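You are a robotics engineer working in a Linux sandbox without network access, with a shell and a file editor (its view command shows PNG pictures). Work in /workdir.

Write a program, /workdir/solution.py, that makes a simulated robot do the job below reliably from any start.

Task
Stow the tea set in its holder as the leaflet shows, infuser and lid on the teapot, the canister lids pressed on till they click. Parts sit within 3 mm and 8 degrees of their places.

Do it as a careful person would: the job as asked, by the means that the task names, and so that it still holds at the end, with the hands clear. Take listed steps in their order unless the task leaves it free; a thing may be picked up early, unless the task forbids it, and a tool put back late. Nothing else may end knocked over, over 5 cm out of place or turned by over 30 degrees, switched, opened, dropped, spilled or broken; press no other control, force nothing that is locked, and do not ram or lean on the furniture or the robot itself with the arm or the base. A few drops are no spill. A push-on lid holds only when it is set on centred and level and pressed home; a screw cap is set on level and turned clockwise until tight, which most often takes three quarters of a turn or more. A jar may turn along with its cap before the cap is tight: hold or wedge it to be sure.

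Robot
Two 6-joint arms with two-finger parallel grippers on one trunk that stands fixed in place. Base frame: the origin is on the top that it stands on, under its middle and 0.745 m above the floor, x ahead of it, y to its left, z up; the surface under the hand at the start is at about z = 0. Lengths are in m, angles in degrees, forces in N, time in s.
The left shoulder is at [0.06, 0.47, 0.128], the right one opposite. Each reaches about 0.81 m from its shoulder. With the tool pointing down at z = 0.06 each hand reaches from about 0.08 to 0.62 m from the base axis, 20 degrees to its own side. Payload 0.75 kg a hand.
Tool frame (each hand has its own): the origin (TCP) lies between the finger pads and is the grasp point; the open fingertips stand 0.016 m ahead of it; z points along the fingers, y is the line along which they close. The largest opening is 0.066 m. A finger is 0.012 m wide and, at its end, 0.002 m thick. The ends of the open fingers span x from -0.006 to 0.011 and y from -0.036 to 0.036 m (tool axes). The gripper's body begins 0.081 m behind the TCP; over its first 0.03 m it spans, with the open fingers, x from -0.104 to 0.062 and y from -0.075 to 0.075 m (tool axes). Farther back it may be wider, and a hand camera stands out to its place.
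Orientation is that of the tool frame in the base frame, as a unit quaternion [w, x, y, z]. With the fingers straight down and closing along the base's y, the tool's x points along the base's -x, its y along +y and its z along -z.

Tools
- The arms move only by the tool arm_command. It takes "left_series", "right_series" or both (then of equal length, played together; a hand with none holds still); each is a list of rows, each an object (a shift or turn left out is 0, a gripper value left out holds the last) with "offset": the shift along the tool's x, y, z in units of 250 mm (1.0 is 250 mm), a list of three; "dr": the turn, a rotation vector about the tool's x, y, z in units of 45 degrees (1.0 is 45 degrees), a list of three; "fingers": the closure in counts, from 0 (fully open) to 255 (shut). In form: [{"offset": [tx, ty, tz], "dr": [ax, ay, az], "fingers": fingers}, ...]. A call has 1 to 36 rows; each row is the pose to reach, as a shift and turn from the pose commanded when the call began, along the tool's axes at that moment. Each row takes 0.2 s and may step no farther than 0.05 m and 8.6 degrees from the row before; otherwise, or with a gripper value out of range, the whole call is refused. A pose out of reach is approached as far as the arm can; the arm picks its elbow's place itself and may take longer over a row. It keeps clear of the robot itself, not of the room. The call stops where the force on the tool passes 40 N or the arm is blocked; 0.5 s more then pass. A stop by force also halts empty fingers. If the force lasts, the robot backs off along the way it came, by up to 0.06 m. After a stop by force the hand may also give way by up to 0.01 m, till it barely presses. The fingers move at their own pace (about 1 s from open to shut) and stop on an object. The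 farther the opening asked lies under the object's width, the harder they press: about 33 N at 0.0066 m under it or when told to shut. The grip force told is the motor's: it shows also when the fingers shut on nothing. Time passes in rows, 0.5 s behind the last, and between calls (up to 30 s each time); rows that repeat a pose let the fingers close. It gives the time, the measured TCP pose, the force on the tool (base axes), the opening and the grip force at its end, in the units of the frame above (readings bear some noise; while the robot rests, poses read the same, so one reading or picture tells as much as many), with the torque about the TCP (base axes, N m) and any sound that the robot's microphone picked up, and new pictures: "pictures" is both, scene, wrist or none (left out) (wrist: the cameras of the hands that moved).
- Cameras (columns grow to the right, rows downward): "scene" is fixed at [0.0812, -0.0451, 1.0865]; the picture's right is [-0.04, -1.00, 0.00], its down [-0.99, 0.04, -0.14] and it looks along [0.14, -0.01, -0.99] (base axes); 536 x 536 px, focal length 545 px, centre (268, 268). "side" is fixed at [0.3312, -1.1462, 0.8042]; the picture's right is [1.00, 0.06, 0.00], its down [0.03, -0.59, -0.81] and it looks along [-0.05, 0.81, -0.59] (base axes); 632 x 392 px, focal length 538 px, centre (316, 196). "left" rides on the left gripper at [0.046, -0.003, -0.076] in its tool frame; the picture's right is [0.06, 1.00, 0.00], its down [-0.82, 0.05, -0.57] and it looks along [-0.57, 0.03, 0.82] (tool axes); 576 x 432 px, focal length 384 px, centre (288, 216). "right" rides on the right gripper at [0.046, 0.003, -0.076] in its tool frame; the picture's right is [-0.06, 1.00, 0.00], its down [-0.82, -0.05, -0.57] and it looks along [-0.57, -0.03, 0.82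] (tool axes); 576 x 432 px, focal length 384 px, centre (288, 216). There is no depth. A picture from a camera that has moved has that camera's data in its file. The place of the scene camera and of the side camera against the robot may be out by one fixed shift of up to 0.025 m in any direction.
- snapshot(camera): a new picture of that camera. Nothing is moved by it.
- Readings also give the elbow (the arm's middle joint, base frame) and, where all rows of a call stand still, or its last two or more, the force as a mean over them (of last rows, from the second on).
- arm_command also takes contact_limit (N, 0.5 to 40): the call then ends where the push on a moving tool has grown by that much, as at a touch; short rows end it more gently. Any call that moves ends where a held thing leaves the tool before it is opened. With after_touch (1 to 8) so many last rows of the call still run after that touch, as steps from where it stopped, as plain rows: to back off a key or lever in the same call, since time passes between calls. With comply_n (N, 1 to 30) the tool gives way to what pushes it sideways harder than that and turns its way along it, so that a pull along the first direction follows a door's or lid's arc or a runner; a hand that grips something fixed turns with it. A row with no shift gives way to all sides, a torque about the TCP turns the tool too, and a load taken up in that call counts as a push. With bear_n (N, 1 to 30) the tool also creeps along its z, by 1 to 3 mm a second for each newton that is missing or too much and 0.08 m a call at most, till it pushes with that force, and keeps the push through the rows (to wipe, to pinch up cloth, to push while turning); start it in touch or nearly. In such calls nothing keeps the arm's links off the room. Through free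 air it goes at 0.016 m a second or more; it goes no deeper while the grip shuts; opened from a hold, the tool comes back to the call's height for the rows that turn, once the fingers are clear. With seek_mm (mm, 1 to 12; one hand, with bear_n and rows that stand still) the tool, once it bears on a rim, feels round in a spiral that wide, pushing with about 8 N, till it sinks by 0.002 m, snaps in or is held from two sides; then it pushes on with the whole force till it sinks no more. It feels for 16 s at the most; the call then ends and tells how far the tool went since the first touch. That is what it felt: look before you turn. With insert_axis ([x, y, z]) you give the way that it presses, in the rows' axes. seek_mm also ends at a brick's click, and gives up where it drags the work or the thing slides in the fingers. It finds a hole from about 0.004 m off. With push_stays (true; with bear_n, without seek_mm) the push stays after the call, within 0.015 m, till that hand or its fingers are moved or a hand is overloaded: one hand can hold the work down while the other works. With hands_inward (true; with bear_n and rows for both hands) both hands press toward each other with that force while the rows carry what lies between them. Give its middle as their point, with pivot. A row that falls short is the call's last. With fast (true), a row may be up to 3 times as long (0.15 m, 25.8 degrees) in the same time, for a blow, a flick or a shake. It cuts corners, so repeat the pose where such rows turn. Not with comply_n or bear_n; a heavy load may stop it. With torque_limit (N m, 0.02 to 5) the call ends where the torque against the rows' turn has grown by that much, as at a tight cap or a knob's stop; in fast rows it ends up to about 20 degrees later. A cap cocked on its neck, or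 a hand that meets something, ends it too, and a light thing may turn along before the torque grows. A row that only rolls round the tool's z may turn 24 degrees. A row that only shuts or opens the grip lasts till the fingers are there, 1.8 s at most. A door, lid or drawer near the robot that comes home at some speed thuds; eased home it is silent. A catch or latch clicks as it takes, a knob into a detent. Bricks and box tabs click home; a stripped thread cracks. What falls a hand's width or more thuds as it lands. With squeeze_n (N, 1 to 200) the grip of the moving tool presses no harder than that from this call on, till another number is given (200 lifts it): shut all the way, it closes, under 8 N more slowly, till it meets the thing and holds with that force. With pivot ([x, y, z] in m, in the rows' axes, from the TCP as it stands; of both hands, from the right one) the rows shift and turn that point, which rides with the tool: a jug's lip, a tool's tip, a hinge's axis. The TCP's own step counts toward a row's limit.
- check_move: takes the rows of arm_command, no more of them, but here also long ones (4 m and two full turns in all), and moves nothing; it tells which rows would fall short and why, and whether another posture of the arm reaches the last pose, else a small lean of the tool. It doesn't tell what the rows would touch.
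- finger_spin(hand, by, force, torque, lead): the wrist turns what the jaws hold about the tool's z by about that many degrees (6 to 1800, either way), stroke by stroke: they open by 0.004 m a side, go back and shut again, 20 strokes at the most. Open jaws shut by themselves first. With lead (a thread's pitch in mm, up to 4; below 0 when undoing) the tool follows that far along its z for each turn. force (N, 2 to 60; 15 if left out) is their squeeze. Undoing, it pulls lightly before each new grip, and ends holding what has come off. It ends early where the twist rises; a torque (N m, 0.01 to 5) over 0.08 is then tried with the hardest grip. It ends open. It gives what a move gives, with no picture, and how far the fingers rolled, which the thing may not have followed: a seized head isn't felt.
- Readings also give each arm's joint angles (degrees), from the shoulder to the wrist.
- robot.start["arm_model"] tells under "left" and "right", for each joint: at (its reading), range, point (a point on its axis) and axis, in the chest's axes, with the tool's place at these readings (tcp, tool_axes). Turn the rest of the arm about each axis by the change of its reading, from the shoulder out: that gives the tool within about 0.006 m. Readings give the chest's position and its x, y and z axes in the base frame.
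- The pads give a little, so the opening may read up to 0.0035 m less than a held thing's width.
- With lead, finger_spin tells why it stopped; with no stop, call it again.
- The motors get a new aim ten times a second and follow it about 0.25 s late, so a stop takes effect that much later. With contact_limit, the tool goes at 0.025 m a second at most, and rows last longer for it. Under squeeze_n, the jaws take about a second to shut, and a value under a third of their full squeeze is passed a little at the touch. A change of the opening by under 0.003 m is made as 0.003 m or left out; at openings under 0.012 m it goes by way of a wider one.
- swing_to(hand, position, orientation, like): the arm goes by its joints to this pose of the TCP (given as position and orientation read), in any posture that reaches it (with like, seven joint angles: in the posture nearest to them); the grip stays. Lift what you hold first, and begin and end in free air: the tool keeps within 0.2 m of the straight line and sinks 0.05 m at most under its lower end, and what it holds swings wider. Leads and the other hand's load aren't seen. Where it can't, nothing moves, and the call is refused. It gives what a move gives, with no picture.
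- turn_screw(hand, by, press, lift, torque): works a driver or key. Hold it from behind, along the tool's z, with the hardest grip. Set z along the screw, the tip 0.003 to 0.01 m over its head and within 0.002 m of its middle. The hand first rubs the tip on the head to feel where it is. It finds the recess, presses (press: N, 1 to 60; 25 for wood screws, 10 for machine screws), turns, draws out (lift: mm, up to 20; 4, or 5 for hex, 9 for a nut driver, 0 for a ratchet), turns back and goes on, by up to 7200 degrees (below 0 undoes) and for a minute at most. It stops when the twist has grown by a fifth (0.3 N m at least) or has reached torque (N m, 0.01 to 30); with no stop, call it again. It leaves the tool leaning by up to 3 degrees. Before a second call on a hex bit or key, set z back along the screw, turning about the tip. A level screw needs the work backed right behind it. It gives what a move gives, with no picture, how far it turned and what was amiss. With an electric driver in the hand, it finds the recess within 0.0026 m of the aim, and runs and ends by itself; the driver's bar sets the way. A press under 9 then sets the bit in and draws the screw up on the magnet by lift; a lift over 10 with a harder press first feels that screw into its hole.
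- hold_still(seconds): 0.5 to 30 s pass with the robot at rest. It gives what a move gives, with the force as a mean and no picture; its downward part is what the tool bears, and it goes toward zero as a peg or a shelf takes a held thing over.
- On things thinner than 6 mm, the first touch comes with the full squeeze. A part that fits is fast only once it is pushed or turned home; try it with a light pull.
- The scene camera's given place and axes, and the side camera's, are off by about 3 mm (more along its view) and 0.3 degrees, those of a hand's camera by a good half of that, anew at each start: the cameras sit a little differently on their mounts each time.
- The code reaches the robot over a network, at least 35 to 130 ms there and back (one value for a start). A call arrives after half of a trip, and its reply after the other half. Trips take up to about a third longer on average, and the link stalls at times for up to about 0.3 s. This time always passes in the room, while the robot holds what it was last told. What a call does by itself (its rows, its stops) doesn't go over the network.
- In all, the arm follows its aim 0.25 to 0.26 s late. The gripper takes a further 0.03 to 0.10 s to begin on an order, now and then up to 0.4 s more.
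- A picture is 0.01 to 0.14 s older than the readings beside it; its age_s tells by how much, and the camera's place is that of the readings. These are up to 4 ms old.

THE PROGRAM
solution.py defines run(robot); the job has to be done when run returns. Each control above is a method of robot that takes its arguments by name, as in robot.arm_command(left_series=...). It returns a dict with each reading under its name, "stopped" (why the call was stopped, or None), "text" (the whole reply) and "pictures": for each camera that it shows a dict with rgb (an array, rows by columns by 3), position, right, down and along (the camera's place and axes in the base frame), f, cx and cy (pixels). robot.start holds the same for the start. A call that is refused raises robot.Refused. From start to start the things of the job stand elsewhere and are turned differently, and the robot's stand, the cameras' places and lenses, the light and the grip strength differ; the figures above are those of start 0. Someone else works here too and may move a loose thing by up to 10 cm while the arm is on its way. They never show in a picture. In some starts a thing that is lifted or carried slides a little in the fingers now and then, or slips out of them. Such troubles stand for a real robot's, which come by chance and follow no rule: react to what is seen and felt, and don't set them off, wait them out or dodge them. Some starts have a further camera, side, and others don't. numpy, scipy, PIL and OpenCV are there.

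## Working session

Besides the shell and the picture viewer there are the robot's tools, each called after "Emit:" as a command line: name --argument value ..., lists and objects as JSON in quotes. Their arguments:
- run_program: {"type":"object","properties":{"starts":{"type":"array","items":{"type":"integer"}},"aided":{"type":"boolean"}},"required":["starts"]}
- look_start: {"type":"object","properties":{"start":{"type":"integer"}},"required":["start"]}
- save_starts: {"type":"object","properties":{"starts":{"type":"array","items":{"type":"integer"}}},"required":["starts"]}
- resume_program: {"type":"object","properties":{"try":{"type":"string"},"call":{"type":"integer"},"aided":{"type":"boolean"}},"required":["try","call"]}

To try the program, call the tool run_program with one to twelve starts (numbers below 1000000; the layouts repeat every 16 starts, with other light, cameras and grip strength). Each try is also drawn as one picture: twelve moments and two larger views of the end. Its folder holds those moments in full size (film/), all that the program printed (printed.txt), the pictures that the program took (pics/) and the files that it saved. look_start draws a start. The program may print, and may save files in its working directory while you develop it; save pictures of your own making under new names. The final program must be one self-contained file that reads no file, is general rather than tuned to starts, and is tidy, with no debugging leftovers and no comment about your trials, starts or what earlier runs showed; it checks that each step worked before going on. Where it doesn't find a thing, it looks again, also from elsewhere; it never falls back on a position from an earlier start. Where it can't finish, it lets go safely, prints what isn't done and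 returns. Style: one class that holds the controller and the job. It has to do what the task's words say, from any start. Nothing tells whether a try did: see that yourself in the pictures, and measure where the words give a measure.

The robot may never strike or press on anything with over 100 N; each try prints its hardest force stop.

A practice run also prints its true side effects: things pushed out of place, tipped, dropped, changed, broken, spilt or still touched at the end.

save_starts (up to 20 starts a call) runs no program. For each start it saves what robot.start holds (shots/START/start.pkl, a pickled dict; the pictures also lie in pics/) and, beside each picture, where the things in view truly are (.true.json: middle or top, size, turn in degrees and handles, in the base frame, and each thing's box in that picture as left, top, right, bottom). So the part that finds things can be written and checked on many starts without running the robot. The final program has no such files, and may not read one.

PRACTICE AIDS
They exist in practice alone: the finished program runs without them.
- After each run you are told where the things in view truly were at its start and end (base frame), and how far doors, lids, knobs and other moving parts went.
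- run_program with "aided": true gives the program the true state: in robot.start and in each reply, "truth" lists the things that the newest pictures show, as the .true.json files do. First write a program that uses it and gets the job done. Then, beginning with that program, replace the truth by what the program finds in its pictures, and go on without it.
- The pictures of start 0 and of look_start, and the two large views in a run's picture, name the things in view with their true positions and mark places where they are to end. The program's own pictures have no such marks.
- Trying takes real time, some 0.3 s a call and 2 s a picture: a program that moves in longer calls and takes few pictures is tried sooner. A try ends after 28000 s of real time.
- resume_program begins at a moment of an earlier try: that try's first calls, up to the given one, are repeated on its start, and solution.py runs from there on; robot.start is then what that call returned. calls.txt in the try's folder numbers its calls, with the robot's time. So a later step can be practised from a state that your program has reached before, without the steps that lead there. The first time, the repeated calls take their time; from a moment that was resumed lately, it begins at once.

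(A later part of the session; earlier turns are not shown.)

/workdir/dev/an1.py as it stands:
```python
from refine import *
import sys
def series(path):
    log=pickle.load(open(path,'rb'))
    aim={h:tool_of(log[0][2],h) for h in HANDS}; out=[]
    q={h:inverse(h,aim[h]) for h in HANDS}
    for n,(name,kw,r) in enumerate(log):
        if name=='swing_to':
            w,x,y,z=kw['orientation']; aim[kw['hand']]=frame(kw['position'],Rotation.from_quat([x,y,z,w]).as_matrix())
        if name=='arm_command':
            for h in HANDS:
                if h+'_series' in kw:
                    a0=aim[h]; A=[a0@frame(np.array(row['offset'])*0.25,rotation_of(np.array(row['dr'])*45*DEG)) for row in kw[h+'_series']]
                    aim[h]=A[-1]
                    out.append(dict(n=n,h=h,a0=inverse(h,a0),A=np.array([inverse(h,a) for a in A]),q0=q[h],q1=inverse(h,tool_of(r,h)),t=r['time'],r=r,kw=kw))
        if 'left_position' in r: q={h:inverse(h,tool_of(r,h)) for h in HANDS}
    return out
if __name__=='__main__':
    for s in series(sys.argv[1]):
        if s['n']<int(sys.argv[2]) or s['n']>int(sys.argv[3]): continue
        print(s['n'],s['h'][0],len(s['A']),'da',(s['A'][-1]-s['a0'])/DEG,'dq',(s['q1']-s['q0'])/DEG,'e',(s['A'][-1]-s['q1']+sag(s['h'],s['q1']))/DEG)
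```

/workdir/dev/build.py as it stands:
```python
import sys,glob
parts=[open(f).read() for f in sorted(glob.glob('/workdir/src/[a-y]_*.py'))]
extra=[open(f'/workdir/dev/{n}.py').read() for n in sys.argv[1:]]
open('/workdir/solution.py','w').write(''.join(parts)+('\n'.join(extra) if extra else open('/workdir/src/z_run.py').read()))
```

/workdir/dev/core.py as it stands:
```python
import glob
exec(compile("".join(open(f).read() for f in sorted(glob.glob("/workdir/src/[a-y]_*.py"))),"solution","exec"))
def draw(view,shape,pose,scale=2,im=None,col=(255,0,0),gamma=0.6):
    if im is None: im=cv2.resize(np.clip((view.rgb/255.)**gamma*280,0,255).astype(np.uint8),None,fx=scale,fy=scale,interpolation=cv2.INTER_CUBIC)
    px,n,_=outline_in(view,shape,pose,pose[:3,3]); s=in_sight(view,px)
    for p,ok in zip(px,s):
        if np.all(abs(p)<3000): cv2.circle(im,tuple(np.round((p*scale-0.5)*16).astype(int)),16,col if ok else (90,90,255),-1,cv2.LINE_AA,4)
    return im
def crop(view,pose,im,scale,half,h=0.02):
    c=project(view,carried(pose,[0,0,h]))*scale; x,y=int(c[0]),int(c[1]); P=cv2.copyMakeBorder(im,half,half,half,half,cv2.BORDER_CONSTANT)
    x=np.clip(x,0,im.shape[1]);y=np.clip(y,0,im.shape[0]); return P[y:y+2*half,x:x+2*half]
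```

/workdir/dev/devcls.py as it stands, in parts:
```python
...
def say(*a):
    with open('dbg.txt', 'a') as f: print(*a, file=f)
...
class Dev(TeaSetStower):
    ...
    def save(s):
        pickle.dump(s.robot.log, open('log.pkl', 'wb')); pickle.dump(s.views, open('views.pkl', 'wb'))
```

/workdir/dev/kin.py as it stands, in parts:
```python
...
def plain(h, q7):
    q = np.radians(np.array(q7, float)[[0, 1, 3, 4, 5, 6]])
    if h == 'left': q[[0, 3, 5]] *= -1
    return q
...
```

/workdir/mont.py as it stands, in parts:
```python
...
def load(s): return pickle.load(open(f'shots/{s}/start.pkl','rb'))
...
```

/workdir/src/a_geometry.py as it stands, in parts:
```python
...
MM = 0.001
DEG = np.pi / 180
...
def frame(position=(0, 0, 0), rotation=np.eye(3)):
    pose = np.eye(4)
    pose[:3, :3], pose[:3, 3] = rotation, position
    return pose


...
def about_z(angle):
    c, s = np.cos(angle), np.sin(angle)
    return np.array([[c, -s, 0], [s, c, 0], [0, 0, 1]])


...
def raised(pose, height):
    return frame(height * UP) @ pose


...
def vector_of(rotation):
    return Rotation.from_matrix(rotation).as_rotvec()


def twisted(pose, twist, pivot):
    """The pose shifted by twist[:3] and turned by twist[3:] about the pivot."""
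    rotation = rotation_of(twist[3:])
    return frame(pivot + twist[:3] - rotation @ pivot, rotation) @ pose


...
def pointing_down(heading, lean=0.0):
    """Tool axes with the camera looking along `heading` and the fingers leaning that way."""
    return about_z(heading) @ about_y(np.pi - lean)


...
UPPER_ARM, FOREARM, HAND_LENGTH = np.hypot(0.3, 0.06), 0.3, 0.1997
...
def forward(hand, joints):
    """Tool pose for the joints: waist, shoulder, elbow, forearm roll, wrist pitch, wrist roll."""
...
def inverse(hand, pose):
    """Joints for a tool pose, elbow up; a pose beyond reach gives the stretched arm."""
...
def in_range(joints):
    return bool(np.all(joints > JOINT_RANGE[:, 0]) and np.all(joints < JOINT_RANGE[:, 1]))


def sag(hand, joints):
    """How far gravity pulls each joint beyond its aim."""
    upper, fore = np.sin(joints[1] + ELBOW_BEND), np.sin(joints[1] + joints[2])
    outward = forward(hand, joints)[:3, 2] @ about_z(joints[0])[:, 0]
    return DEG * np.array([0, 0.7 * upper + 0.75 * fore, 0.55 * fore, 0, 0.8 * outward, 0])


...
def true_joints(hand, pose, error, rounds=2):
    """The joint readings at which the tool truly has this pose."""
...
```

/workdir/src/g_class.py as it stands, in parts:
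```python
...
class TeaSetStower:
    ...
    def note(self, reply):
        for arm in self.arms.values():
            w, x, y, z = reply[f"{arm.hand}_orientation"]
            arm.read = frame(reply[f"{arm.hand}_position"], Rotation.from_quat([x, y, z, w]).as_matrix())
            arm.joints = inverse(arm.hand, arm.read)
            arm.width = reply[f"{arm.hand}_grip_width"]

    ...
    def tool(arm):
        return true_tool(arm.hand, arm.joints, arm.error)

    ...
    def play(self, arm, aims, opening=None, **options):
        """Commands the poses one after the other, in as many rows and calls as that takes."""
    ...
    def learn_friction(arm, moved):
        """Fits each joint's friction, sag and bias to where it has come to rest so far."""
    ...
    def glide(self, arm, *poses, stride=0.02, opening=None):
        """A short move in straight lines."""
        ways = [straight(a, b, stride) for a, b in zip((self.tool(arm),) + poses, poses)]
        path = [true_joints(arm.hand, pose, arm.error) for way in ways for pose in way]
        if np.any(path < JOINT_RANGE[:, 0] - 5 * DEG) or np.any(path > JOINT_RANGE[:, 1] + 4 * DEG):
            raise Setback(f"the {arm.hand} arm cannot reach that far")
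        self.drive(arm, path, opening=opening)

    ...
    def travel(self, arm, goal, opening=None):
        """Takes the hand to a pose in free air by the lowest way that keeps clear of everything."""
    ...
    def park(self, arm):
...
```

```bash
cd /workdir/dev; cat > an4.py <<'E'
from refine import *
from kin import plain
rec=pickle.load(open('../runs/010_start13/rec.pkl','rb'))
for pi in '01':
    R=[r for r in rec if r[0][0]==pi and 'updown' not in r[0]]
    A=np.array([r[1] for r in R]); G=np.array([plain('left',r[3]) for r in R]); E=(G-A)/DEG; E-=E.mean(0)
    print(pi,'std',E.std(0)); print(np.corrcoef(E.T).round(2))
    print('autocorr',[round(np.corrcoef(E[1:,j],E[:-1,j])[0,1],2) for j in range(6)])
    def test(name,f):
        D=np.array([(inverse('left',f(forward('left',a)))-a)/DEG for a in A])
        print(name,'std',D.std(0),'corr',np.array([np.corrcoef(D[:,j],E[:,j])[0,1] for j in range(6)]))
    def q_pos(st):
        return lambda T: frame(np.round(T[:3,3]/st)*st,T[:3,:3])
    def q_quat(st):
        return lambda T: frame(T[:3,3],Rotation.from_quat(np.round(Rotation.from_matrix(T[:3,:3]).as_quat()/st)*st).as_matrix())
    def q_eul(st,seq):
        return lambda T: frame(T[:3,3],Rotation.from_euler(seq,np.round(Rotation.from_matrix(T[:3,:3]).as_euler(seq,degrees=True)/st)*st,degrees=True).as_matrix())
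    for st in (0.0005,0.001,0.002): test('pos %g'%st,q_pos(st))
    for st in (0.001,0.005,0.01): test('quat %g'%st,q_quat(st))
    for st in (0.1,0.5,1): test('eul %g'%st,q_eul(st,'xyz'))
E
python an4.py
```

```text
0 std [0.12 0.37 0.38 0.13 0.31 0.17]
[[ 1.   -0.02  0.09 -0.08 -0.06 -0.1 ]
 [-0.02  1.   -0.34  0.03  0.21  0.06]
 [ 0.09 -0.34  1.   -0.06 -0.78  0.03]
 [-0.08  0.03 -0.06  1.    0.03 -0.06]
 [-0.06  0.21 -0.78  0.03  1.   -0.07]
 [-0.1   0.06  0.03 -0.06 -0.07  1.  ]]
autocorr [np.float64(0.72), np.float64(0.44), np.float64(0.54), np.float64(0.23), np.float64(0.23), np.float64(0.31)]
pos 0.0005 std [0.01 0.05 0.1  0.   0.05 0.01] corr [ 0.02  0.03  0.02 -0.06 -0.05 -0.11]
pos 0.001 std [0.04 0.1  0.19 0.   0.1  0.04] corr [-0.05  0.1   0.08 -0.03  0.01  0.16]
pos 0.002 std [0.07 0.2  0.4  0.01 0.21 0.07] corr [-0.06 -0.17 -0.07 -0.02  0.02  0.13]
quat 0.001 std [0.01 0.04 0.08 0.04 0.06 0.04] corr [-0.08 -0.17  0.04  0.01 -0.04 -0.07]
quat 0.005 std [0.06 0.22 0.41 0.16 0.34 0.18] corr [-0.01  0.06  0.14 -0.15 -0.01 -0.04]
quat 0.01 std [0.14 0.4  0.75 0.39 0.62 0.24] corr [ 0.15 -0.04 -0.08  0.09  0.06 -0.34]
eul 0.1 std [0.01 0.03 0.06 0.03 0.05 0.03] corr [ 0.07 -0.08  0.03  0.04  0.06  0.07]
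eul 0.5 std [0.05 0.16 0.3  0.13 0.25 0.09] corr [-0.03  0.05  0.08  0.14  0.   -0.06]
eul 1 std [0.06 0.26 0.5  0.16 0.41 0.16] corr [-0.03  0.03  0.03  0.04 -0.09  0.02]
1 std [0.15 0.3  0.17 0.14 0.2  0.19]
[[ 1.   -0.09 -0.15 -0.09 -0.08 -0.01]
 [-0.09  1.   -0.29  0.08  0.23 -0.03]
 [-0.15 -0.29  1.   -0.15 -0.16 -0.01]
 [-0.09  0.08 -0.15  1.    0.03 -0.09]
 [-0.08  0.23 -0.16  0.03  1.   -0.05]
 [-0.01 -0.03 -0.01 -0.09 -0.05  1.  ]]
autocorr [np.float64(0.52), np.float64(0.49), np.float64(0.64), np.float64(0.24), np.float64(0.33), np.float64(0.37)]
pos 0.0005 std [0.02 0.03 0.04 0.   0.03 0.02] corr [ 0.01 -0.08  0.05 -0.03 -0.02 -0.01]
pos 0.001 std [0.04 0.06 0.09 0.   0.05 0.04] corr [-0.05  0.03  0.12  0.02  0.11  0.  ]
pos 0.002 std [0.08 0.09 0.15 0.01 0.11 0.08] corr [ 0.06  0.23  0.08 -0.1   0.02 -0.05]
quat 0.001 std [0.02 0.02 0.03 0.04 0.04 0.04] corr [-0.09 -0.02 -0.07 -0.01  0.   -0.  ]
quat 0.005 std [0.07 0.1  0.15 0.16 0.2  0.2 ] corr [-0.08  0.12  0.06 -0.01 -0.01  0.02]
quat 0.01 std [0.14 0.19 0.3  0.32 0.4  0.35] corr [-0.06 -0.16  0.28 -0.08  0.01 -0.1 ]
eul 0.1 std [0.01 0.03 0.04 0.03 0.05 0.03] corr [ 0.01  0.39  0.04 -0.05  0.14  0.12]
eul 0.5 std [0.07 0.07 0.11 0.16 0.15 0.16] corr [-0.11 -0.01  0.03 -0.12 -0.04  0.01]
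eul 1 std [0.1  0.13 0.2  0.22 0.26 0.23] corr [ 0.04  0.    0.1  -0.04 -0.04  0.  ]
```

```bash
cd /workdir; cat > dev/x_fric.py <<'E'

def run(robot):
    s = Dev(robot)
    try:
        for arm in s.arms.values(): s.park(arm)
        arm = s.arms['left']; rec = []
        def go(q, tag, rows=1, hold=0):
            q0 = inverse('left', arm.aim)
            r = s.play(arm, [forward('left', q0 + (q - q0) * (k + 1) / rows) for k in range(rows)] + [forward('left', q)] * hold)
            rec.append((tag, q, arm.joints, r['left_joint angles'], arm.read, r['left_force']))
        def sw(q, tag):
            T = forward('left', q); x, y, z, w = Rotation.from_matrix(T[:3, :3]).as_quat()
            r = s.robot.swing_to(hand='left', position=T[:3, 3].tolist(), orientation=[w, x, y, z]); s.note(r); arm.aim = T
            rec.append((tag, q, arm.joints, r['left_joint angles'], arm.read, r['left_force']))
        for pi, q0 in enumerate(([-48, 40, 38, 0, 95, -8], [-50, 15, 85, 0, 75, -8])):
            q0 = np.array(q0) * DEG
            s.travel(arm, forward('left', q0)); go(q0, 'home')
            for k in range(8): go(q0, f'{pi} still 4')
            for j in (3, 4):
                e = np.eye(6)[j] * DEG
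                for a in list(np.arange(1, 21)) + list(np.arange(19, -1, -1)): go(q0 + e * a * 0.07, f'{pi} fine {j}')
            for j in (0, 3, 4):
                e = np.eye(6)[j] * DEG
                for a in list(np.arange(1, 7)) + list(np.arange(5, -7, -1)): sw(q0 + e * a * 0.3, f'{pi} swing {j}')
        pickle.dump(rec, open('rec.pkl', 'wb'))
    except Exception: say(traceback.format_exc()); print(traceback.format_exc())
    finally: s.save()
E
python dev/build.py devcls x_fric
```

```text
(no output)
```

Emit:
run_program --starts '[13]'

```text
start 13: the program ran to its end; ended at 260 s after 292 calls; force stops 0; side effects: none; picture: runs/011_start13/film.png
truly, at the start (base frame, m): tea set holder middle [0.357, 0.012, 0.015], turned -95.0 degrees; tasting cup middle [0.324, 0.378, 0.018], turned 160.0 degrees; aroma cup middle [0.084, 0.083, 0.025], turned 45.0 degrees; tasting cup middle [0.064, 0.306, 0.018], turned -174.0 degrees; aroma cup middle [0.099, -0.154, 0.025], turned -17.0 degrees; tasting cup middle [0.332, -0.229, 0.018], turned -71.0 degrees; aroma cup middle [0.469, -0.211, 0.025], turned -177.0 degrees; tasting cup middle [0.16, -0.071, 0.018], turned 16.0 degrees; aroma cup middle [0.186, -0.362, 0.025], turned 108.0 degrees; clay teapot middle [0.433, 0.27, 0.023], turned -108.0 degrees; tea infuser middle [0.339, 0.287, 0.019], turned -93.0 degrees; teapot lid middle [0.223, 0.394, 0.013], turned 24.0 degrees; tea pitcher middle [0.162, 0.032, 0.03], turned -163.0 degrees; black tea canister middle [0.128, -0.275, 0.03], turned -103.0 degrees; gold tea canister middle [0.532, -0.273, 0.03], turned 169.0 degrees; pair of tea tongs middle [0.154, 0.201, 0.008], turned 113.0 degrees
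truly, at the end (base frame, m): tea set holder middle [0.357, 0.012, 0.015], turned -95.0 degrees; tasting cup middle [0.324, 0.378, 0.018], turned 160.0 degrees; aroma cup middle [0.084, 0.083, 0.025], turned 45.0 degrees; tasting cup middle [0.064, 0.306, 0.018], turned -174.0 degrees; aroma cup middle [0.099, -0.154, 0.025], turned -17.0 degrees; tasting cup middle [0.332, -0.229, 0.018], turned -71.0 degrees; aroma cup middle [0.469, -0.211, 0.025], turned -177.0 degrees; tasting cup middle [0.16, -0.071, 0.018], turned 16.0 degrees; aroma cup middle [0.186, -0.362, 0.025], turned 108.0 degrees; clay teapot middle [0.433, 0.27, 0.023], turned -108.0 degrees; tea infuser middle [0.339, 0.287, 0.019], turned -93.0 degrees; teapot lid middle [0.223, 0.394, 0.013], turned 24.0 degrees; tea pitcher middle [0.162, 0.032, 0.03], turned -163.0 degrees; black tea canister middle [0.128, -0.275, 0.03], turned -103.0 degrees; gold tea canister middle [0.532, -0.273, 0.03], turned 169.0 degrees; pair of tea tongs middle [0.154, 0.201, 0.008], turned 113.0 degrees
```

```bash
cd /workdir/dev; cat > an3.py <<'E'
from refine import *
from kin import plain
import itertools,sys
rec=pickle.load(open(sys.argv[1]+'/rec.pkl','rb'))
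for tag,g in itertools.groupby(rec,lambda r:r[0]):
    g=list(g)
    if tag=='home': q0=g[0][1]; print('home',(plain('left',g[0][3])-q0)/DEG); continue
    j=int(tag[-1])
    print(tag,'aim',' '.join('%4.1f'%((r[1]-q0)[j]/DEG) for r in g))
    for k in sorted({j,2,4}): print(tag,'go%d'%k,' '.join('%4.1f'%((plain('left',r[3])-q0)[k]/DEG) for r in g))
E
python an3.py ../runs/011_start13; tail -5 ../runs/011_start13/dbg.txt | cut -c1-300; tail -3 ../runs/011_start13/calls.txt
```

```text
home [-0.2  0.3  0.3 -0.  -0.1 -0.2]
0 still 4 aim  0.0  0.0  0.0  0.0  0.0  0.0  0.0  0.0
0 still 4 go2  0.5  0.6  0.6  0.6  0.6  0.6  0.7  0.7
0 still 4 go4 -0.1 -0.1 -0.1 -0.1 -0.1 -0.1 -0.1 -0.1
0 fine 3 aim  0.1  0.1  0.2  0.3  0.4  0.4  0.5  0.6  0.6  0.7  0.8  0.8  0.9  1.0  1.1  1.1  1.2  1.3  1.3  1.4  1.3  1.3  1.2  1.1  1.1  1.0  0.9  0.8  0.8  0.7  0.6  0.6  0.5  0.4  0.4  0.3  0.2  0.1  0.1  0.0
0 fine 3 go2  0.7  0.7  0.7  0.7  0.3  0.3  0.2  0.2  0.2  0.2  0.2  0.3  0.4  0.4  0.4  0.4  0.4  0.4  0.6  0.8  0.8  0.7  0.7  0.7  0.7  0.7  0.7  0.7  0.7  0.6  0.6  0.6  0.6  0.6  0.7  0.6  0.6  0.6  0.5  0.6
0 fine 3 go3  0.1  0.1  0.1  0.1  0.2  0.2  0.5  0.5  0.5  0.5  0.7  0.7  0.7  1.0  1.0  1.0  1.0  1.2  1.2  1.2  1.2  1.2  1.2  1.2  1.2  1.2  1.1  1.1  1.1  1.1  1.1  0.5  0.6  0.6  0.5  0.5  0.5  0.5  0.5  0.5
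0 fine 3 go4 -0.1 -0.1 -0.1 -0.1  0.4  0.4  0.4  0.4  0.4  0.4  0.2  0.1  0.1  0.1  0.1  0.1  0.1  0.1 -0.1 -0.1 -0.1 -0.1 -0.1 -0.1 -0.1 -0.1  0.2  0.2  0.2  0.2  0.2  0.1 -0.1 -0.1  0.1  0.1  0.1  0.1 -0.1 -0.1
0 fine 4 aim  0.1  0.1  0.2  0.3  0.4  0.4  0.5  0.6  0.6  0.7  0.8  0.8  0.9  1.0  1.0  1.1  1.2  1.3  1.3  1.4  1.3  1.3  1.2  1.1  1.0  1.0  0.9  0.8  0.8  0.7  0.6  0.6  0.5  0.4  0.4  0.3  0.2  0.1  0.1  0.0
0 fine 4 go2  0.6  0.6  0.6  0.2  0.1  0.1  0.1  0.1  0.1  0.1  0.2  0.1  0.1  0.1  0.1  0.1 -0.1 -0.1 -0.1 -0.1 -0.2 -0.4 -0.5 -0.5 -0.5 -0.6 -0.6 -0.3 -0.1 -0.1 -0.1  0.0  0.0  0.0 -0.1 -0.1 -0.1 -0.1  0.0  0.0
0 fine 4 go4 -0.1 -0.1 -0.1  0.7  0.8  0.8  0.7  0.7  0.7  0.7  1.1  1.1  1.1  1.1  1.1  1.1  1.7  1.7  1.7  1.7  1.7  2.0  2.0  2.0  2.0  2.0  2.0  1.1  0.9  0.9  0.9  0.9  0.9  0.9  0.9  0.6  0.5  0.5  0.5  0.5
0 swing 0 aim  0.3  0.6  0.9  1.2  1.5  1.8  1.5  1.2  0.9  0.6  0.3  0.0 -0.3 -0.6 -0.9 -1.2 -1.5 -1.8
0 swing 0 go0  0.1  0.3  0.5  0.9  1.2  1.6  1.6  1.6  1.2  0.9  0.7  0.2  0.1 -0.3 -0.6 -0.9 -1.2 -1.5
0 swing 0 go2 -0.2  0.4  0.5  0.5  0.6  0.6  0.6  0.4  0.2  0.4  0.5  0.2  0.1  0.1  0.3  0.2  0.5  0.6
0 swing 0 go4  0.7  0.0  0.1  0.0 -0.1 -0.1  0.1  0.3  0.5 -0.1  0.3  0.5  0.3  0.3  0.0  0.1 -0.2 -0.2
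0 swing 3 aim  0.3  0.6  0.9  1.2  1.5  1.8  1.5  1.2  0.9  0.6  0.3  0.0 -0.3 -0.6 -0.9 -1.2 -1.5 -1.8
0 swing 3 go2  0.7  0.7  0.8  0.8  0.8  0.8  0.8  0.8  0.0 -0.1 -0.1 -0.1 -0.2  0.0  0.3  0.3  0.4  0.3
0 swing 3 go3  0.4  0.4  0.7  1.0  1.3  1.6  1.6  1.6  1.0  1.0  0.4  0.4 -0.1 -0.3 -0.8 -0.8 -1.4 -1.4
0 swing 3 go4 -0.2 -0.2 -0.2 -0.2 -0.2 -0.2 -0.2 -0.2  0.6  0.6  0.4  0.6  0.4  0.2  0.0  0.0  0.0  0.0
0 swing 4 aim  0.3  0.6  0.9  1.2  1.5  1.8  1.5  1.2  0.9  0.6  0.3  0.0 -0.3 -0.6 -0.9 -1.2 -1.5 -1.8
0 swing 4 go2  0.1  0.4  0.6  0.7  0.8  0.7  0.1  0.1  0.3  0.2  0.2  0.2  0.2  0.2  0.6  0.6  0.0  0.2
0 swing 4 go4  0.7  0.3  0.6  0.9  1.2  1.8  2.1  1.7  1.1  0.8  0.4  0.4  0.2  0.1 -1.0 -1.0 -0.8 -1.7
home [0.1 0.5 0.1 0.1 0.3 0.2]
1 still 4 aim  0.0  0.0  0.0  0.0  0.0  0.0  0.0  0.0
1 still 4 go2  0.1  0.1  0.1  0.1  0.1  0.1  0.1  0.1
1 still 4 go4  0.3  0.4  0.4  0.4  0.4  0.4  0.4  0.4
1 fine 3 aim  0.1  0.1  0.2  0.3  0.4  0.4  0.5  0.6  0.6  0.7  0.8  0.8  0.9  1.0  1.1  1.1  1.2  1.3  1.3  1.4  1.3  1.3  1.2  1.1  1.1  1.0  0.9  0.8  0.8  0.7  0.6  0.6  0.5  0.4  0.4  0.3  0.2  0.1  0.1  0.0
1 fine 3 go2  0.1  0.1  0.1  0.2  0.2  0.2  0.2  0.2  0.3  0.3  0.3  0.3  0.3  0.3  0.3  0.3  0.3  0.3  0.3  0.4  0.4  0.4  0.4  0.4  0.4  0.4  0.4  0.4  0.4  0.4  0.4  0.4  0.4  0.4  0.4  0.4  0.4  0.4  0.4  0.4
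1 fine 3 go3  0.1  0.1  0.1  0.1  0.3  0.3  0.3  0.5  0.5  0.6  0.8  0.8  0.8  0.8  0.9  0.9  0.9  0.9  1.0  1.2  1.3  1.3  1.3  1.3  1.2  1.1  1.1  1.1  1.1  1.1  0.5  0.5  0.5  0.5  0.5  0.5  0.5  0.5  0.5  0.4
1 fine 3 go4  0.4  0.3  0.3  0.2  0.2  0.2  0.1  0.2  0.1  0.1  0.2  0.2  0.2  0.2  0.2  0.2  0.2  0.2  0.2 -0.2  0.1  0.1  0.1  0.1  0.1  0.2  0.2  0.2  0.2  0.2  0.2  0.2  0.2  0.2  0.2  0.2  0.2  0.2  0.2  0.3
1 fine 4 aim  0.1  0.1  0.2  0.3  0.4  0.4  0.5  0.6  0.6  0.7  0.8  0.8  0.9  1.0  1.0  1.1  1.2  1.3  1.3  1.4  1.3  1.3  1.2  1.1  1.0  1.0  0.9  0.8  0.8  0.7  0.6  0.6  0.5  0.4  0.4  0.3  0.2  0.1  0.1  0.0
1 fine 4 go2  0.3  0.3  0.3  0.3  0.3  0.3  0.3  0.3  0.3  0.3  0.3  0.3  0.3  0.2  0.2  0.2  0.2  0.2  0.2  0.2  0.3  0.3  0.3  0.3  0.3  0.2  0.2  0.2  0.2  0.2  0.2  0.2  0.2  0.2  0.2  0.2  0.2  0.2  0.2  0.2
1 fine 4 go4  0.3  0.3  0.3  0.3  0.4  0.4  0.4  0.4  0.4  0.4  1.1  1.1  1.1  1.1  1.1  1.1  1.1  1.2  1.2  1.2  1.2  1.2  1.2  1.2  1.4  1.4  1.2  1.2  1.2  1.2  0.9  0.9  0.9  0.6  0.6  0.6  0.6  0.5  0.5  0.5
1 swing 0 aim  0.3  0.6  0.9  1.2  1.5  1.8  1.5  1.2  0.9  0.6  0.3  0.0 -0.3 -0.6 -0.9 -1.2 -1.5 -1.8
1 swing 0 go0  0.0  0.3  0.7  0.8  1.2  1.6  1.6  1.5  1.3  1.0  0.7  0.3  0.1 -0.2 -0.8 -0.8 -1.1 -1.4
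1 swing 0 go2  0.2  0.2  0.2  0.2  0.3  0.3  0.3  0.3  0.3  0.3  0.3  0.3  0.3  0.3  0.3  0.3  0.3  0.3
1 swing 0 go4  0.1  0.1  0.2 -0.1 -0.1  0.1  0.1  0.4  0.1  0.1  0.2  0.2  0.0  0.1  0.0  0.2  0.1 -0.1
1 swing 3 aim  0.3  0.6  0.9  1.2  1.5  1.8  1.5  1.2  0.9  0.6  0.3  0.0 -0.3 -0.6 -0.9 -1.2 -1.5 -1.8
1 swing 3 go2  0.3  0.3  0.3  0.4  0.4  0.4  0.4  0.4  0.4  0.4  0.4  0.4  0.4  0.4  0.4  0.4  0.4  0.4
1 swing 3 go3  0.5  0.5  0.7  1.0  1.2  1.5  1.5  1.3  1.3  0.6  0.6  0.1 -0.1 -0.1 -0.7 -0.8 -1.4 -1.4
1 swing 3 go4  0.0  0.0  0.0  0.2  0.1  0.1  0.1  0.3  0.1  0.2  0.2 -0.1  0.2  0.2  0.3  0.0  0.1  0.2
1 swing 4 aim  0.3  0.6  0.9  1.2  1.5  1.8  1.5  1.2  0.9  0.6  0.3  0.0 -0.3 -0.6 -0.9 -1.2 -1.5 -1.8
1 swing 4 go2  0.3  0.4  0.4  0.4  0.4  0.4  0.4  0.4  0.4  0.4  0.4  0.4  0.4  0.4  0.4  0.4  0.3  0.3
1 swing 4 go4  0.2  0.5  0.6  1.4  1.5  1.6  1.6  1.5  0.8  0.8  0.7  0.0  0.0 -0.8 -0.8 -0.8 -1.3 -1.3
290 258.6 s swing_to
291 259.4 s swing_to
292 260.3 s swing_totail: cannot open '../runs/011_start13/dbg.txt' for reading: No such file or directory
```

```bash
cd /workdir/dev; cat > an5.py <<'E'
from an1 import *
from kin import plain
S=[s for s in series('../runs/011_start13/log.pkl') if s['h']=='left']
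def tau(s):
    r=s['r']; q=s['q1']; T=forward('left',q); J=[]
    for j in range(6):
        T2=forward('left',q+1e-6*np.eye(6)[j]); J.append(np.r_[(T2-T)[:3,3],vector_of(T2[:3,:3]@T[:3,:3].T)]/1e-6)
    return np.array(J)@np.r_[r['left_force'],r['left_wrist_torque']]
for s in S:
    if not (int(sys.argv[1])<=s['n']<=int(sys.argv[2])): continue
    print(s['n'],'aim',(s['A'][-1]/DEG)[3:5],'q',plain('left',s['r']['left_joint angles'])/DEG,'tau',tau(s))
E
python an5.py 196 240
```

```text
196 aim [ 0.14 75.  ] q [-50.   15.8  85.4   0.5  75.2  -7.9] tau [ 0.21 -0.16  0.05  0.1   0.1   0.02]
197 aim [ 0.07 75.  ] q [-50.   15.8  85.4   0.5  75.2  -7.9] tau [-0.22  0.08  0.14 -0.1   0.03  0.02]
198 aim [-0. 75.] q [-50.   15.8  85.4   0.4  75.3  -7.9] tau [-0.02  0.03  0.4   0.01  0.26  0.  ]
199 aim [-0.   75.07] q [-50.   15.8  85.3   0.4  75.3  -7.9] tau [-0.6   0.15  0.45 -0.21  0.26  0.04]
200 aim [-0.   75.14] q [-50.   15.8  85.3   0.4  75.3  -7.9] tau [-0.27 -0.18  0.23 -0.11  0.27  0.  ]
201 aim [-0.   75.21] q [-50.   15.8  85.3   0.4  75.3  -7.9] tau [0.29 0.18 0.22 0.18 0.09 0.01]
202 aim [-0.   75.28] q [-50.   15.8  85.3   0.4  75.3  -7.9] tau [-0.21 -0.24 -0.09 -0.1   0.07  0.01]
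203 aim [-0.   75.35] q [-50.   15.8  85.3   0.2  75.4  -7.9] tau [ 0.21 -0.25  0.    0.11  0.11 -0.01]
204 aim [-0.   75.42] q [-50.   15.8  85.3   0.2  75.4  -7.9] tau [-0.14 -0.03 -0.13 -0.04 -0.11  0.  ]
205 aim [-0.   75.49] q [-50.   15.8  85.3   0.2  75.4  -7.9] tau [ 0.07 -0.06  0.15  0.06  0.14  0.03]
206 aim [-0.   75.56] q [-50.   15.8  85.3   0.2  75.4  -7.9] tau [-0.12 -0.32 -0.08 -0.01  0.06  0.04]
207 aim [-0.   75.63] q [-50.   15.8  85.3   0.2  75.4  -7.9] tau [ 0.03 -0.41 -0.14  0.02  0.06  0.01]
208 aim [-0.  75.7] q [-50.   15.8  85.3   0.2  75.4  -7.9] tau [ 0.55 -0.24 -0.3   0.28 -0.09  0.01]
209 aim [-0.   75.77] q [-50.   15.8  85.3  -0.   76.1  -7.9] tau [ 0.08 -0.16  0.28  0.01  0.28 -0.01]
210 aim [-0.   75.84] q [-50.   15.9  85.3  -0.   76.1  -7.9] tau [ 0.03  0.03  0.39 -0.03  0.25 -0.02]
211 aim [-0.   75.91] q [-50.   15.9  85.3  -0.   76.1  -7.9] tau [0.21 0.22 0.41 0.1  0.18 0.  ]
212 aim [-0.   75.98] q [-50.   15.9  85.2  -0.1  76.1  -7.9] tau [ 0.21 -0.25  0.24  0.11  0.29  0.01]
213 aim [-0.   76.05] q [-50.   15.9  85.2  -0.1  76.1  -7.9] tau [ 0.09 -0.26  0.01  0.06  0.11  0.01]
214 aim [-0.   76.12] q [-50.   15.9  85.2  -0.1  76.1  -7.9] tau [-0.15 -0.05  0.01 -0.04  0.03 -0.01]
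215 aim [-0.   76.19] q [-50.   15.9  85.2  -0.1  76.1  -7.9] tau [ 0.28 -0.03  0.02  0.13  0.04  0.  ]
216 aim [-0.   76.26] q [-50.   15.9  85.2   0.1  76.2  -7.9] tau [-0.42  0.02  0.08 -0.2   0.03 -0.  ]
217 aim [-0.   76.33] q [-50.   15.9  85.2   0.2  76.2  -7.9] tau [-0.34 -0.19 -0.15 -0.14 -0.03  0.03]
218 aim [-0.  76.4] q [-50.   15.9  85.2   0.2  76.2  -7.9] tau [ 0.07 -0.35 -0.48  0.02 -0.2  -0.  ]
219 aim [-0.   76.33] q [-50.   15.9  85.3   0.2  76.2  -7.9] tau [ 0.05 -0.18 -0.09  0.05  0.02  0.01]
220 aim [-0.   76.26] q [-50.   15.9  85.3   0.2  76.2  -7.9] tau [ 0.05 -0.55 -0.67  0.01 -0.25  0.02]
221 aim [-0.   76.19] q [-50.   15.9  85.3   0.2  76.2  -7.9] tau [-0.36 -0.34 -0.16 -0.17  0.03 -0.  ]
222 aim [-0.   76.12] q [-50.1  15.9  85.3   0.2  76.2  -7.9] tau [0.15 0.28 0.31 0.07 0.08 0.02]
223 aim [-0.   76.05] q [-50.1  15.9  85.3   0.2  76.4  -7.9] tau [0.17 0.06 0.64 0.06 0.45 0.03]
224 aim [-0.   75.98] q [-50.1  15.9  85.2   0.2  76.4  -7.9] tau [-0.13 -0.12  0.4  -0.07  0.35 -0.  ]
225 aim [-0.   75.91] q [-50.1  15.9  85.2   0.1  76.2  -7.9] tau [-0.14 -0.43 -0.22 -0.05  0.06  0.  ]
226 aim [-0.   75.84] q [-50.1  15.9  85.2   0.1  76.2  -7.9] tau [-0.13  0.28  0.46 -0.07  0.2  -0.  ]
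227 aim [-0.   75.77] q [-50.1  15.9  85.2   0.1  76.2  -7.9] tau [ 0.01 -0.07  0.12  0.03  0.11  0.  ]
228 aim [-0.  75.7] q [-50.   15.9  85.2   0.1  76.2  -7.9] tau [-0.03 -0.02  0.36  0.03  0.31  0.01]
229 aim [-0.   75.63] q [-50.   15.9  85.2   0.1  75.9  -7.9] tau [0.13 0.07 0.16 0.06 0.11 0.01]
230 aim [-0.   75.56] q [-50.   15.9  85.2   0.1  75.9  -7.9] tau [ 0.07 -0.16  0.23  0.05  0.28 -0.02]
231 aim [-0.   75.49] q [-50.   15.9  85.2   0.1  75.9  -7.9] tau [ 0.29  0.31  0.15  0.11 -0.04 -0.03]
232 aim [-0.   75.42] q [-50.   15.9  85.2   0.1  75.6  -7.9] tau [ 0.27 -0.26 -0.18  0.11 -0.   -0.05]
233 aim [-0.   75.35] q [-50.   15.9  85.2   0.1  75.6  -7.9] tau [-0.25 -0.11 -0.24 -0.13 -0.08 -0.01]
234 aim [-0.   75.28] q [-50.   15.9  85.2   0.1  75.6  -7.9] tau [ 0.42 -0.22 -0.41  0.2  -0.14  0.  ]
235 aim [-0.   75.21] q [-50.   15.9  85.2   0.1  75.6  -7.9] tau [-0.04  0.12  0.5   0.    0.32 -0.02]
236 aim [-0.   75.14] q [-50.   15.9  85.2   0.1  75.5  -7.9] tau [ 0.   -0.02  0.05  0.03  0.07  0.02]
237 aim [-0.   75.07] q [-50.   15.9  85.2   0.1  75.5  -7.9] tau [ 0.12 -0.13  0.11  0.06  0.16 -0.02]
238 aim [-0. 75.] q [-50.   15.9  85.2   0.1  75.5  -7.9] tau [-0.11  0.08  0.02 -0.06 -0.03 -0.04]
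```

```bash
cd /workdir; cat > dev/x_appr.py <<'E'

class Exp(Dev):
    gain = 1
    def drive(self, arm, path, afresh=False, opening=None):
        def lead(joints, side): return side * arm.friction - arm.droop * sag(arm.hand, joints)
        seen = inverse(arm.hand, arm.aim) - arm.joints - lead(arm.joints, arm.side)
        arm.offset = -arm.bias if afresh else arm.offset + self.gain * (seen - arm.offset)
        aims, last, run = [], arm.joints, np.zeros(6)
        for joints in path:
            step = joints - last
            moving = abs(step) > 0.02 * DEG
            run = np.where(moving & (np.sign(step) != arm.side), 0, run) + abs(step) * moving
            arm.side, last = np.where(moving, np.sign(step), arm.side), np.where(moving, joints, last)
            aims.append(forward(arm.hand, joints + lead(joints, arm.side) + arm.offset))
        arm.parked = False
        self.play(arm, aims + aims[-1:], opening)
        if afresh and arm.in_step and not arm.held: self.learn_friction(arm, run > 1.5 * DEG)
    def run_up(self, arm, goal, height, size):
        top, bottom = (true_joints(arm.hand, p, arm.error) for p in (raised(goal, height), goal))
        side = np.where(bottom - top < -0.15 * DEG, -1, 1)
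        back = side * np.maximum(size * DEG * np.array([0.7, 1, 1, 1, 1, 1]) - abs(bottom - top), 0)
        path = list(np.linspace(arm.joints, top - back, 5)[1:]) + [top - back] + [top + s * (bottom - top) - (1 - s) * back for s in (0.2, 0.45, 0.7, 0.9, 1)]
        self.drive(arm, path)

def run(robot):
    s = Exp(robot); rng = np.random.default_rng(0); rec = []
    try:
        for arm in s.arms.values(): s.park(arm)
        arm = s.arms['left']
        for trial in range(14):
            x, y = rng.uniform(0.28, 0.45), rng.uniform(0.03, 0.16); b = np.arctan2(y - 0.47, x - 0.06)
            goal = frame((x, y, 0.085), pointing_down(b + rng.uniform(-1.2, 1.2), rng.choice([0, 0, 10]) * DEG))
            if not in_range(inverse('left', raised(goal, 0.02))): continue
            for mode, gain, size in (('A', 1, 0), ('B', 0.5, 0), ('C', 0.5, 0.8), ('D', 1, 0.8)):
                s.gain = gain
                s.travel(arm, frame((x + rng.uniform(-0.08, 0), y + rng.uniform(0.03, 0.1), 0.13), goal[:3, :3]))
                s.travel(arm, raised(goal @ frame((rng.normal() * MM, rng.normal() * MM, 0)), 0.02))
                for k in range(3):
                    if size: s.run_up(arm, raised(goal, 0.006), 0.014, size)
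                    else: s.glide(arm, raised(goal, 0.02), raised(goal, 0.006), stride=0.005)
                    e1 = (s.tool(arm) - raised(goal, 0.006))[:3, 3]
                    s.glide(arm, raised(goal, -0.002), stride=0.004)
                    e2 = (s.tool(arm) - raised(goal, -0.002))[:3, 3]
                    R = about_z(-b); rec.append((trial, mode, k, R @ e1 * 1e3, R @ e2 * 1e3, arm.joints / DEG))
        pickle.dump(rec, open('rec.pkl', 'wb'))
    except Exception: say(traceback.format_exc()); print(traceback.format_exc())
    finally: s.save()
E
python dev/build.py devcls x_appr
```

```text
(no output)
```

Emit:
run_program --starts '[13]' --aided true

```text
start 13: the program ran to its end; ended at 1104 s after 452 calls; force stops 0; side effects: none; picture: runs/012_start13/film.png
truly, at the start (base frame, m): tea set holder middle [0.357, 0.012, 0.015], turned -95.0 degrees; tasting cup middle [0.324, 0.378, 0.018], turned 160.0 degrees; aroma cup middle [0.084, 0.083, 0.025], turned 45.0 degrees; tasting cup middle [0.064, 0.306, 0.018], turned -174.0 degrees; aroma cup middle [0.099, -0.154, 0.025], turned -17.0 degrees; tasting cup middle [0.332, -0.229, 0.018], turned -71.0 degrees; aroma cup middle [0.469, -0.211, 0.025], turned -177.0 degrees; tasting cup middle [0.16, -0.071, 0.018], turned 16.0 degrees; aroma cup middle [0.186, -0.362, 0.025], turned 108.0 degrees; clay teapot middle [0.433, 0.27, 0.023], turned -108.0 degrees; tea infuser middle [0.339, 0.287, 0.019], turned -93.0 degrees; teapot lid middle [0.223, 0.394, 0.013], turned 24.0 degrees; tea pitcher middle [0.162, 0.032, 0.03], turned -163.0 degrees; black tea canister middle [0.128, -0.275, 0.03], turned -103.0 degrees; gold tea canister middle [0.532, -0.273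, 0.03], turned 169.0 degrees; pair of tea tongs middle [0.154, 0.201, 0.008], turned 113.0 degrees
truly, at the end (base frame, m): tea set holder middle [0.357, 0.012, 0.015], turned -95.0 degrees; tasting cup middle [0.324, 0.378, 0.018], turned 160.0 degrees; aroma cup middle [0.084, 0.083, 0.025], turned 45.0 degrees; tasting cup middle [0.064, 0.306, 0.018], turned -174.0 degrees; aroma cup middle [0.099, -0.154, 0.025], turned -17.0 degrees; tasting cup middle [0.332, -0.229, 0.018], turned -71.0 degrees; aroma cup middle [0.469, -0.211, 0.025], turned -177.0 degrees; tasting cup middle [0.16, -0.071, 0.018], turned 16.0 degrees; aroma cup middle [0.186, -0.362, 0.025], turned 108.0 degrees; clay teapot middle [0.433, 0.27, 0.023], turned -108.0 degrees; tea infuser middle [0.339, 0.287, 0.019], turned -93.0 degrees; teapot lid middle [0.223, 0.394, 0.013], turned 24.0 degrees; tea pitcher middle [0.162, 0.032, 0.03], turned -163.0 degrees; black tea canister middle [0.128, -0.275, 0.03], turned -103.0 degrees; gold tea canister middle [0.532, -0.273, 0.03], turned 169.0 degrees; pair of tea tongs middle [0.154, 0.201, 0.008], turned 113.0 degrees
```

```bash
cd /workdir/dev; cat > an6.py <<'E'
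from refine import *
import sys
rec=pickle.load(open(sys.argv[1]+'/rec.pkl','rb'))
for m in sorted({r[1] for r in rec}):
    for k in range(3):
        R=[r for r in rec if r[1]==m and r[2]==k]; E1=np.array([r[3] for r in R]);E2=np.array([r[4] for r in R])
        print(m,k,len(R),'first mean',E1.mean(0),'sd',E1.std(0),'lat',np.sqrt((E1[:,:2]**2).sum(1).mean()).round(2),' second mean',E2.mean(0),'sd',E2.std(0),'lat',np.sqrt((E2[:,:2]**2).sum(1).mean()).round(2))
E
python an6.py ../runs/012_start13
```

```text
A 0 14 first mean [ 0.08  0.36 -0.67] sd [0.73 1.63 0.85] lat 1.82  second mean [-0.26 -0.34 -0.31] sd [0.48 1.6  1.08] lat 1.72
A 1 14 first mean [0.1  0.86 0.11] sd [0.59 1.85 1.34] lat 2.13  second mean [-0.03 -0.59  0.09] sd [0.7  1.95 1.66] lat 2.15
A 2 14 first mean [-0.08  0.35 -0.09] sd [0.7  2.14 1.61] lat 2.28  second mean [-0.35 -0.29 -0.35] sd [0.46 2.35 0.9 ] lat 2.44
B 0 14 first mean [-0.09  0.4  -1.24] sd [0.55 1.01 1.45] lat 1.22  second mean [-0.48  0.05 -0.67] sd [0.32 1.13 1.1 ] lat 1.27
B 1 14 first mean [ 0.04  0.23 -0.11] sd [0.52 1.38 0.72] lat 1.49  second mean [ 0.01  0.29 -0.02] sd [0.42 1.02 0.51] lat 1.14
B 2 14 first mean [ 0.25 -0.47  0.48] sd [0.57 1.29 1.19] lat 1.51  second mean [-0.12  0.44 -0.26] sd [0.54 1.48 0.93] lat 1.64
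C 0 14 first mean [-0.15  1.19 -1.29] sd [0.46 0.7  0.93] lat 1.46  second mean [-0.09 -0.39 -0.54] sd [0.44 0.73 0.76] lat 0.94
C 1 14 first mean [ 0.15  0.65 -0.02] sd [0.47 0.58 1.01] lat 1.0  second mean [-0.33 -0.32 -0.69] sd [0.47 0.87 1.19] lat 1.09
C 2 14 first mean [0.02 0.88 0.31] sd [0.39 0.79 0.8 ] lat 1.24  second mean [-0.01 -1.1   0.18] sd [0.49 0.79 1.02] lat 1.44
D 0 14 first mean [-0.12  1.24 -0.51] sd [0.67 1.55 1.03] lat 2.1  second mean [-0.11 -1.48 -0.32] sd [0.5  1.71 1.47] lat 2.32
D 1 14 first mean [-0.05  1.02  0.1 ] sd [0.81 1.56 1.74] lat 2.03  second mean [ 0.   -1.18  0.51] sd [0.38 1.09 1.16] lat 1.66
D 2 14 first mean [ 0.04  1.23 -0.37] sd [0.63 1.03 0.64] lat 1.72  second mean [-0.22 -1.06 -0.01] sd [0.45 0.98 0.7 ] lat 1.53
```

```bash
cd /workdir; cat > dev/x_appr.py <<'E'

class Exp(Dev):
    gain = 1; K = 3
    def drive(self, arm, path, afresh=False, opening=None):
        def lead(joints, side): return side * arm.friction - arm.droop * sag(arm.hand, joints)
        seen = inverse(arm.hand, arm.aim) - arm.joints - lead(arm.joints, arm.side)
        arm.offset = -arm.bias if afresh else seen
        aims, last, first = [], arm.joints, arm.side
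        for joints in path:
            arm.side, last = np.clip(arm.side + self.K * (joints - last) / arm.friction, -1, 1), joints
            aims.append(forward(arm.hand, joints + lead(joints, arm.side) + arm.offset))
        arm.parked = False
        self.play(arm, aims + aims[-1:], opening)
        if afresh and arm.in_step and not arm.held: self.learn_friction(arm, abs(arm.side) > 0.99)

def run(robot):
    s = Exp(robot); rng = np.random.default_rng(0); rec = []
    try:
        for arm in s.arms.values(): s.park(arm)
        arm = s.arms['left']
        for trial in range(14):
            x, y = rng.uniform(0.28, 0.45), rng.uniform(0.03, 0.16); b = np.arctan2(y - 0.47, x - 0.06)
            goal = frame((x, y, 0.085), pointing_down(b + rng.uniform(-1.2, 1.2), rng.choice([0, 0, 10]) * DEG)); R = about_z(-b)
            if not in_range(inverse('left', raised(goal, 0.02))): continue
            for mode in 'EFGH':
                s.K = 3
                s.travel(arm, frame((x + rng.uniform(-0.08, 0), y + rng.uniform(0.03, 0.1), 0.13), goal[:3, :3]))
                s.travel(arm, raised(goal @ frame((rng.normal() * MM, rng.normal() * MM, 0)), 0.02))
                s.K = 1.5
                s.glide(arm, raised(goal, 0.006), stride=0.005); hist = []
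                for k in range(11):
                    tool = s.tool(arm); e = (tool - goal)[:3, 3] * (1, 1, 0); hist.append((R @ e * 1e3)[:2])
                    if norm(e) < 0.4 * MM or k == 10: break
                    if mode == 'E': s.play(arm, [frame(-0.8 * e) @ arm.aim])
                    if mode == 'F':
                        w = arm.aim[:3, 3] - HAND_LENGTH * arm.aim[:3, 2]
                        s.play(arm, [twisted(arm.aim, np.r_[0, 0, 0, np.cross(arm.aim[:3, 2], -0.8 * e) / HAND_LENGTH], w)])
                    if mode == 'G':
                        t = R[1] * (R[1] @ e); w = arm.aim[:3, 3] - HAND_LENGTH * arm.aim[:3, 2]
                        s.play(arm, [frame(-0.7 * (e - t) - 0.4 * t) @ twisted(arm.aim, np.r_[0, 0, 0, np.cross(arm.aim[:3, 2], -0.6 * t) / HAND_LENGTH], w)])
                    if mode == 'H': s.K = 1; s.drive(arm, [true_joints('left', frame(-0.8 * e) @ tool, arm.error)])
                e1 = (s.tool(arm) - raised(goal, 0.006))[:3, 3]; s.K = 3
                s.glide(arm, raised(s.tool(arm), -0.008 - e1[2]), stride=0.004)
                e2 = (s.tool(arm) - raised(goal, -0.002))[:3, 3]
                rec.append((trial, mode, 0, R @ e1 * 1e3, R @ e2 * 1e3, arm.joints / DEG, np.array(hist)))
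        pickle.dump(rec, open('rec.pkl', 'wb'))
    except Exception: say(traceback.format_exc()); print(traceback.format_exc())
    finally: s.save()
E
python dev/build.py devcls x_appr
```

```text
(no output)
```

Emit:
run_program --starts '[13]' --aided true

```text
start 13: the program ran to its end; ended at 794 s after 580 calls; force stops 0; side effects: none; picture: runs/013_start13/film.png
truly, at the start (base frame, m): tea set holder middle [0.357, 0.012, 0.015], turned -95.0 degrees; tasting cup middle [0.324, 0.378, 0.018], turned 160.0 degrees; aroma cup middle [0.084, 0.083, 0.025], turned 45.0 degrees; tasting cup middle [0.064, 0.306, 0.018], turned -174.0 degrees; aroma cup middle [0.099, -0.154, 0.025], turned -17.0 degrees; tasting cup middle [0.332, -0.229, 0.018], turned -71.0 degrees; aroma cup middle [0.469, -0.211, 0.025], turned -177.0 degrees; tasting cup middle [0.16, -0.071, 0.018], turned 16.0 degrees; aroma cup middle [0.186, -0.362, 0.025], turned 108.0 degrees; clay teapot middle [0.433, 0.27, 0.023], turned -108.0 degrees; tea infuser middle [0.339, 0.287, 0.019], turned -93.0 degrees; teapot lid middle [0.223, 0.394, 0.013], turned 24.0 degrees; tea pitcher middle [0.162, 0.032, 0.03], turned -163.0 degrees; black tea canister middle [0.128, -0.275, 0.03], turned -103.0 degrees; gold tea canister middle [0.532, -0.273, 0.03], turned 169.0 degrees; pair of tea tongs middle [0.154, 0.201, 0.008], turned 113.0 degrees
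truly, at the end (base frame, m): tea set holder middle [0.357, 0.012, 0.015], turned -95.0 degrees; tasting cup middle [0.324, 0.378, 0.018], turned 160.0 degrees; aroma cup middle [0.084, 0.083, 0.025], turned 45.0 degrees; tasting cup middle [0.064, 0.306, 0.018], turned -174.0 degrees; aroma cup middle [0.099, -0.154, 0.025], turned -17.0 degrees; tasting cup middle [0.332, -0.229, 0.018], turned -71.0 degrees; aroma cup middle [0.469, -0.211, 0.025], turned -177.0 degrees; tasting cup middle [0.16, -0.071, 0.018], turned 16.0 degrees; aroma cup middle [0.186, -0.362, 0.025], turned 108.0 degrees; clay teapot middle [0.433, 0.27, 0.023], turned -108.0 degrees; tea infuser middle [0.339, 0.287, 0.019], turned -93.0 degrees; teapot lid middle [0.223, 0.394, 0.013], turned 24.0 degrees; tea pitcher middle [0.162, 0.032, 0.03], turned -163.0 degrees; black tea canister middle [0.128, -0.275, 0.03], turned -103.0 degrees; gold tea canister middle [0.532, -0.273, 0.03], turned 169.0 degrees; pair of tea tongs middle [0.154, 0.201, 0.008], turned 113.0 degrees
```

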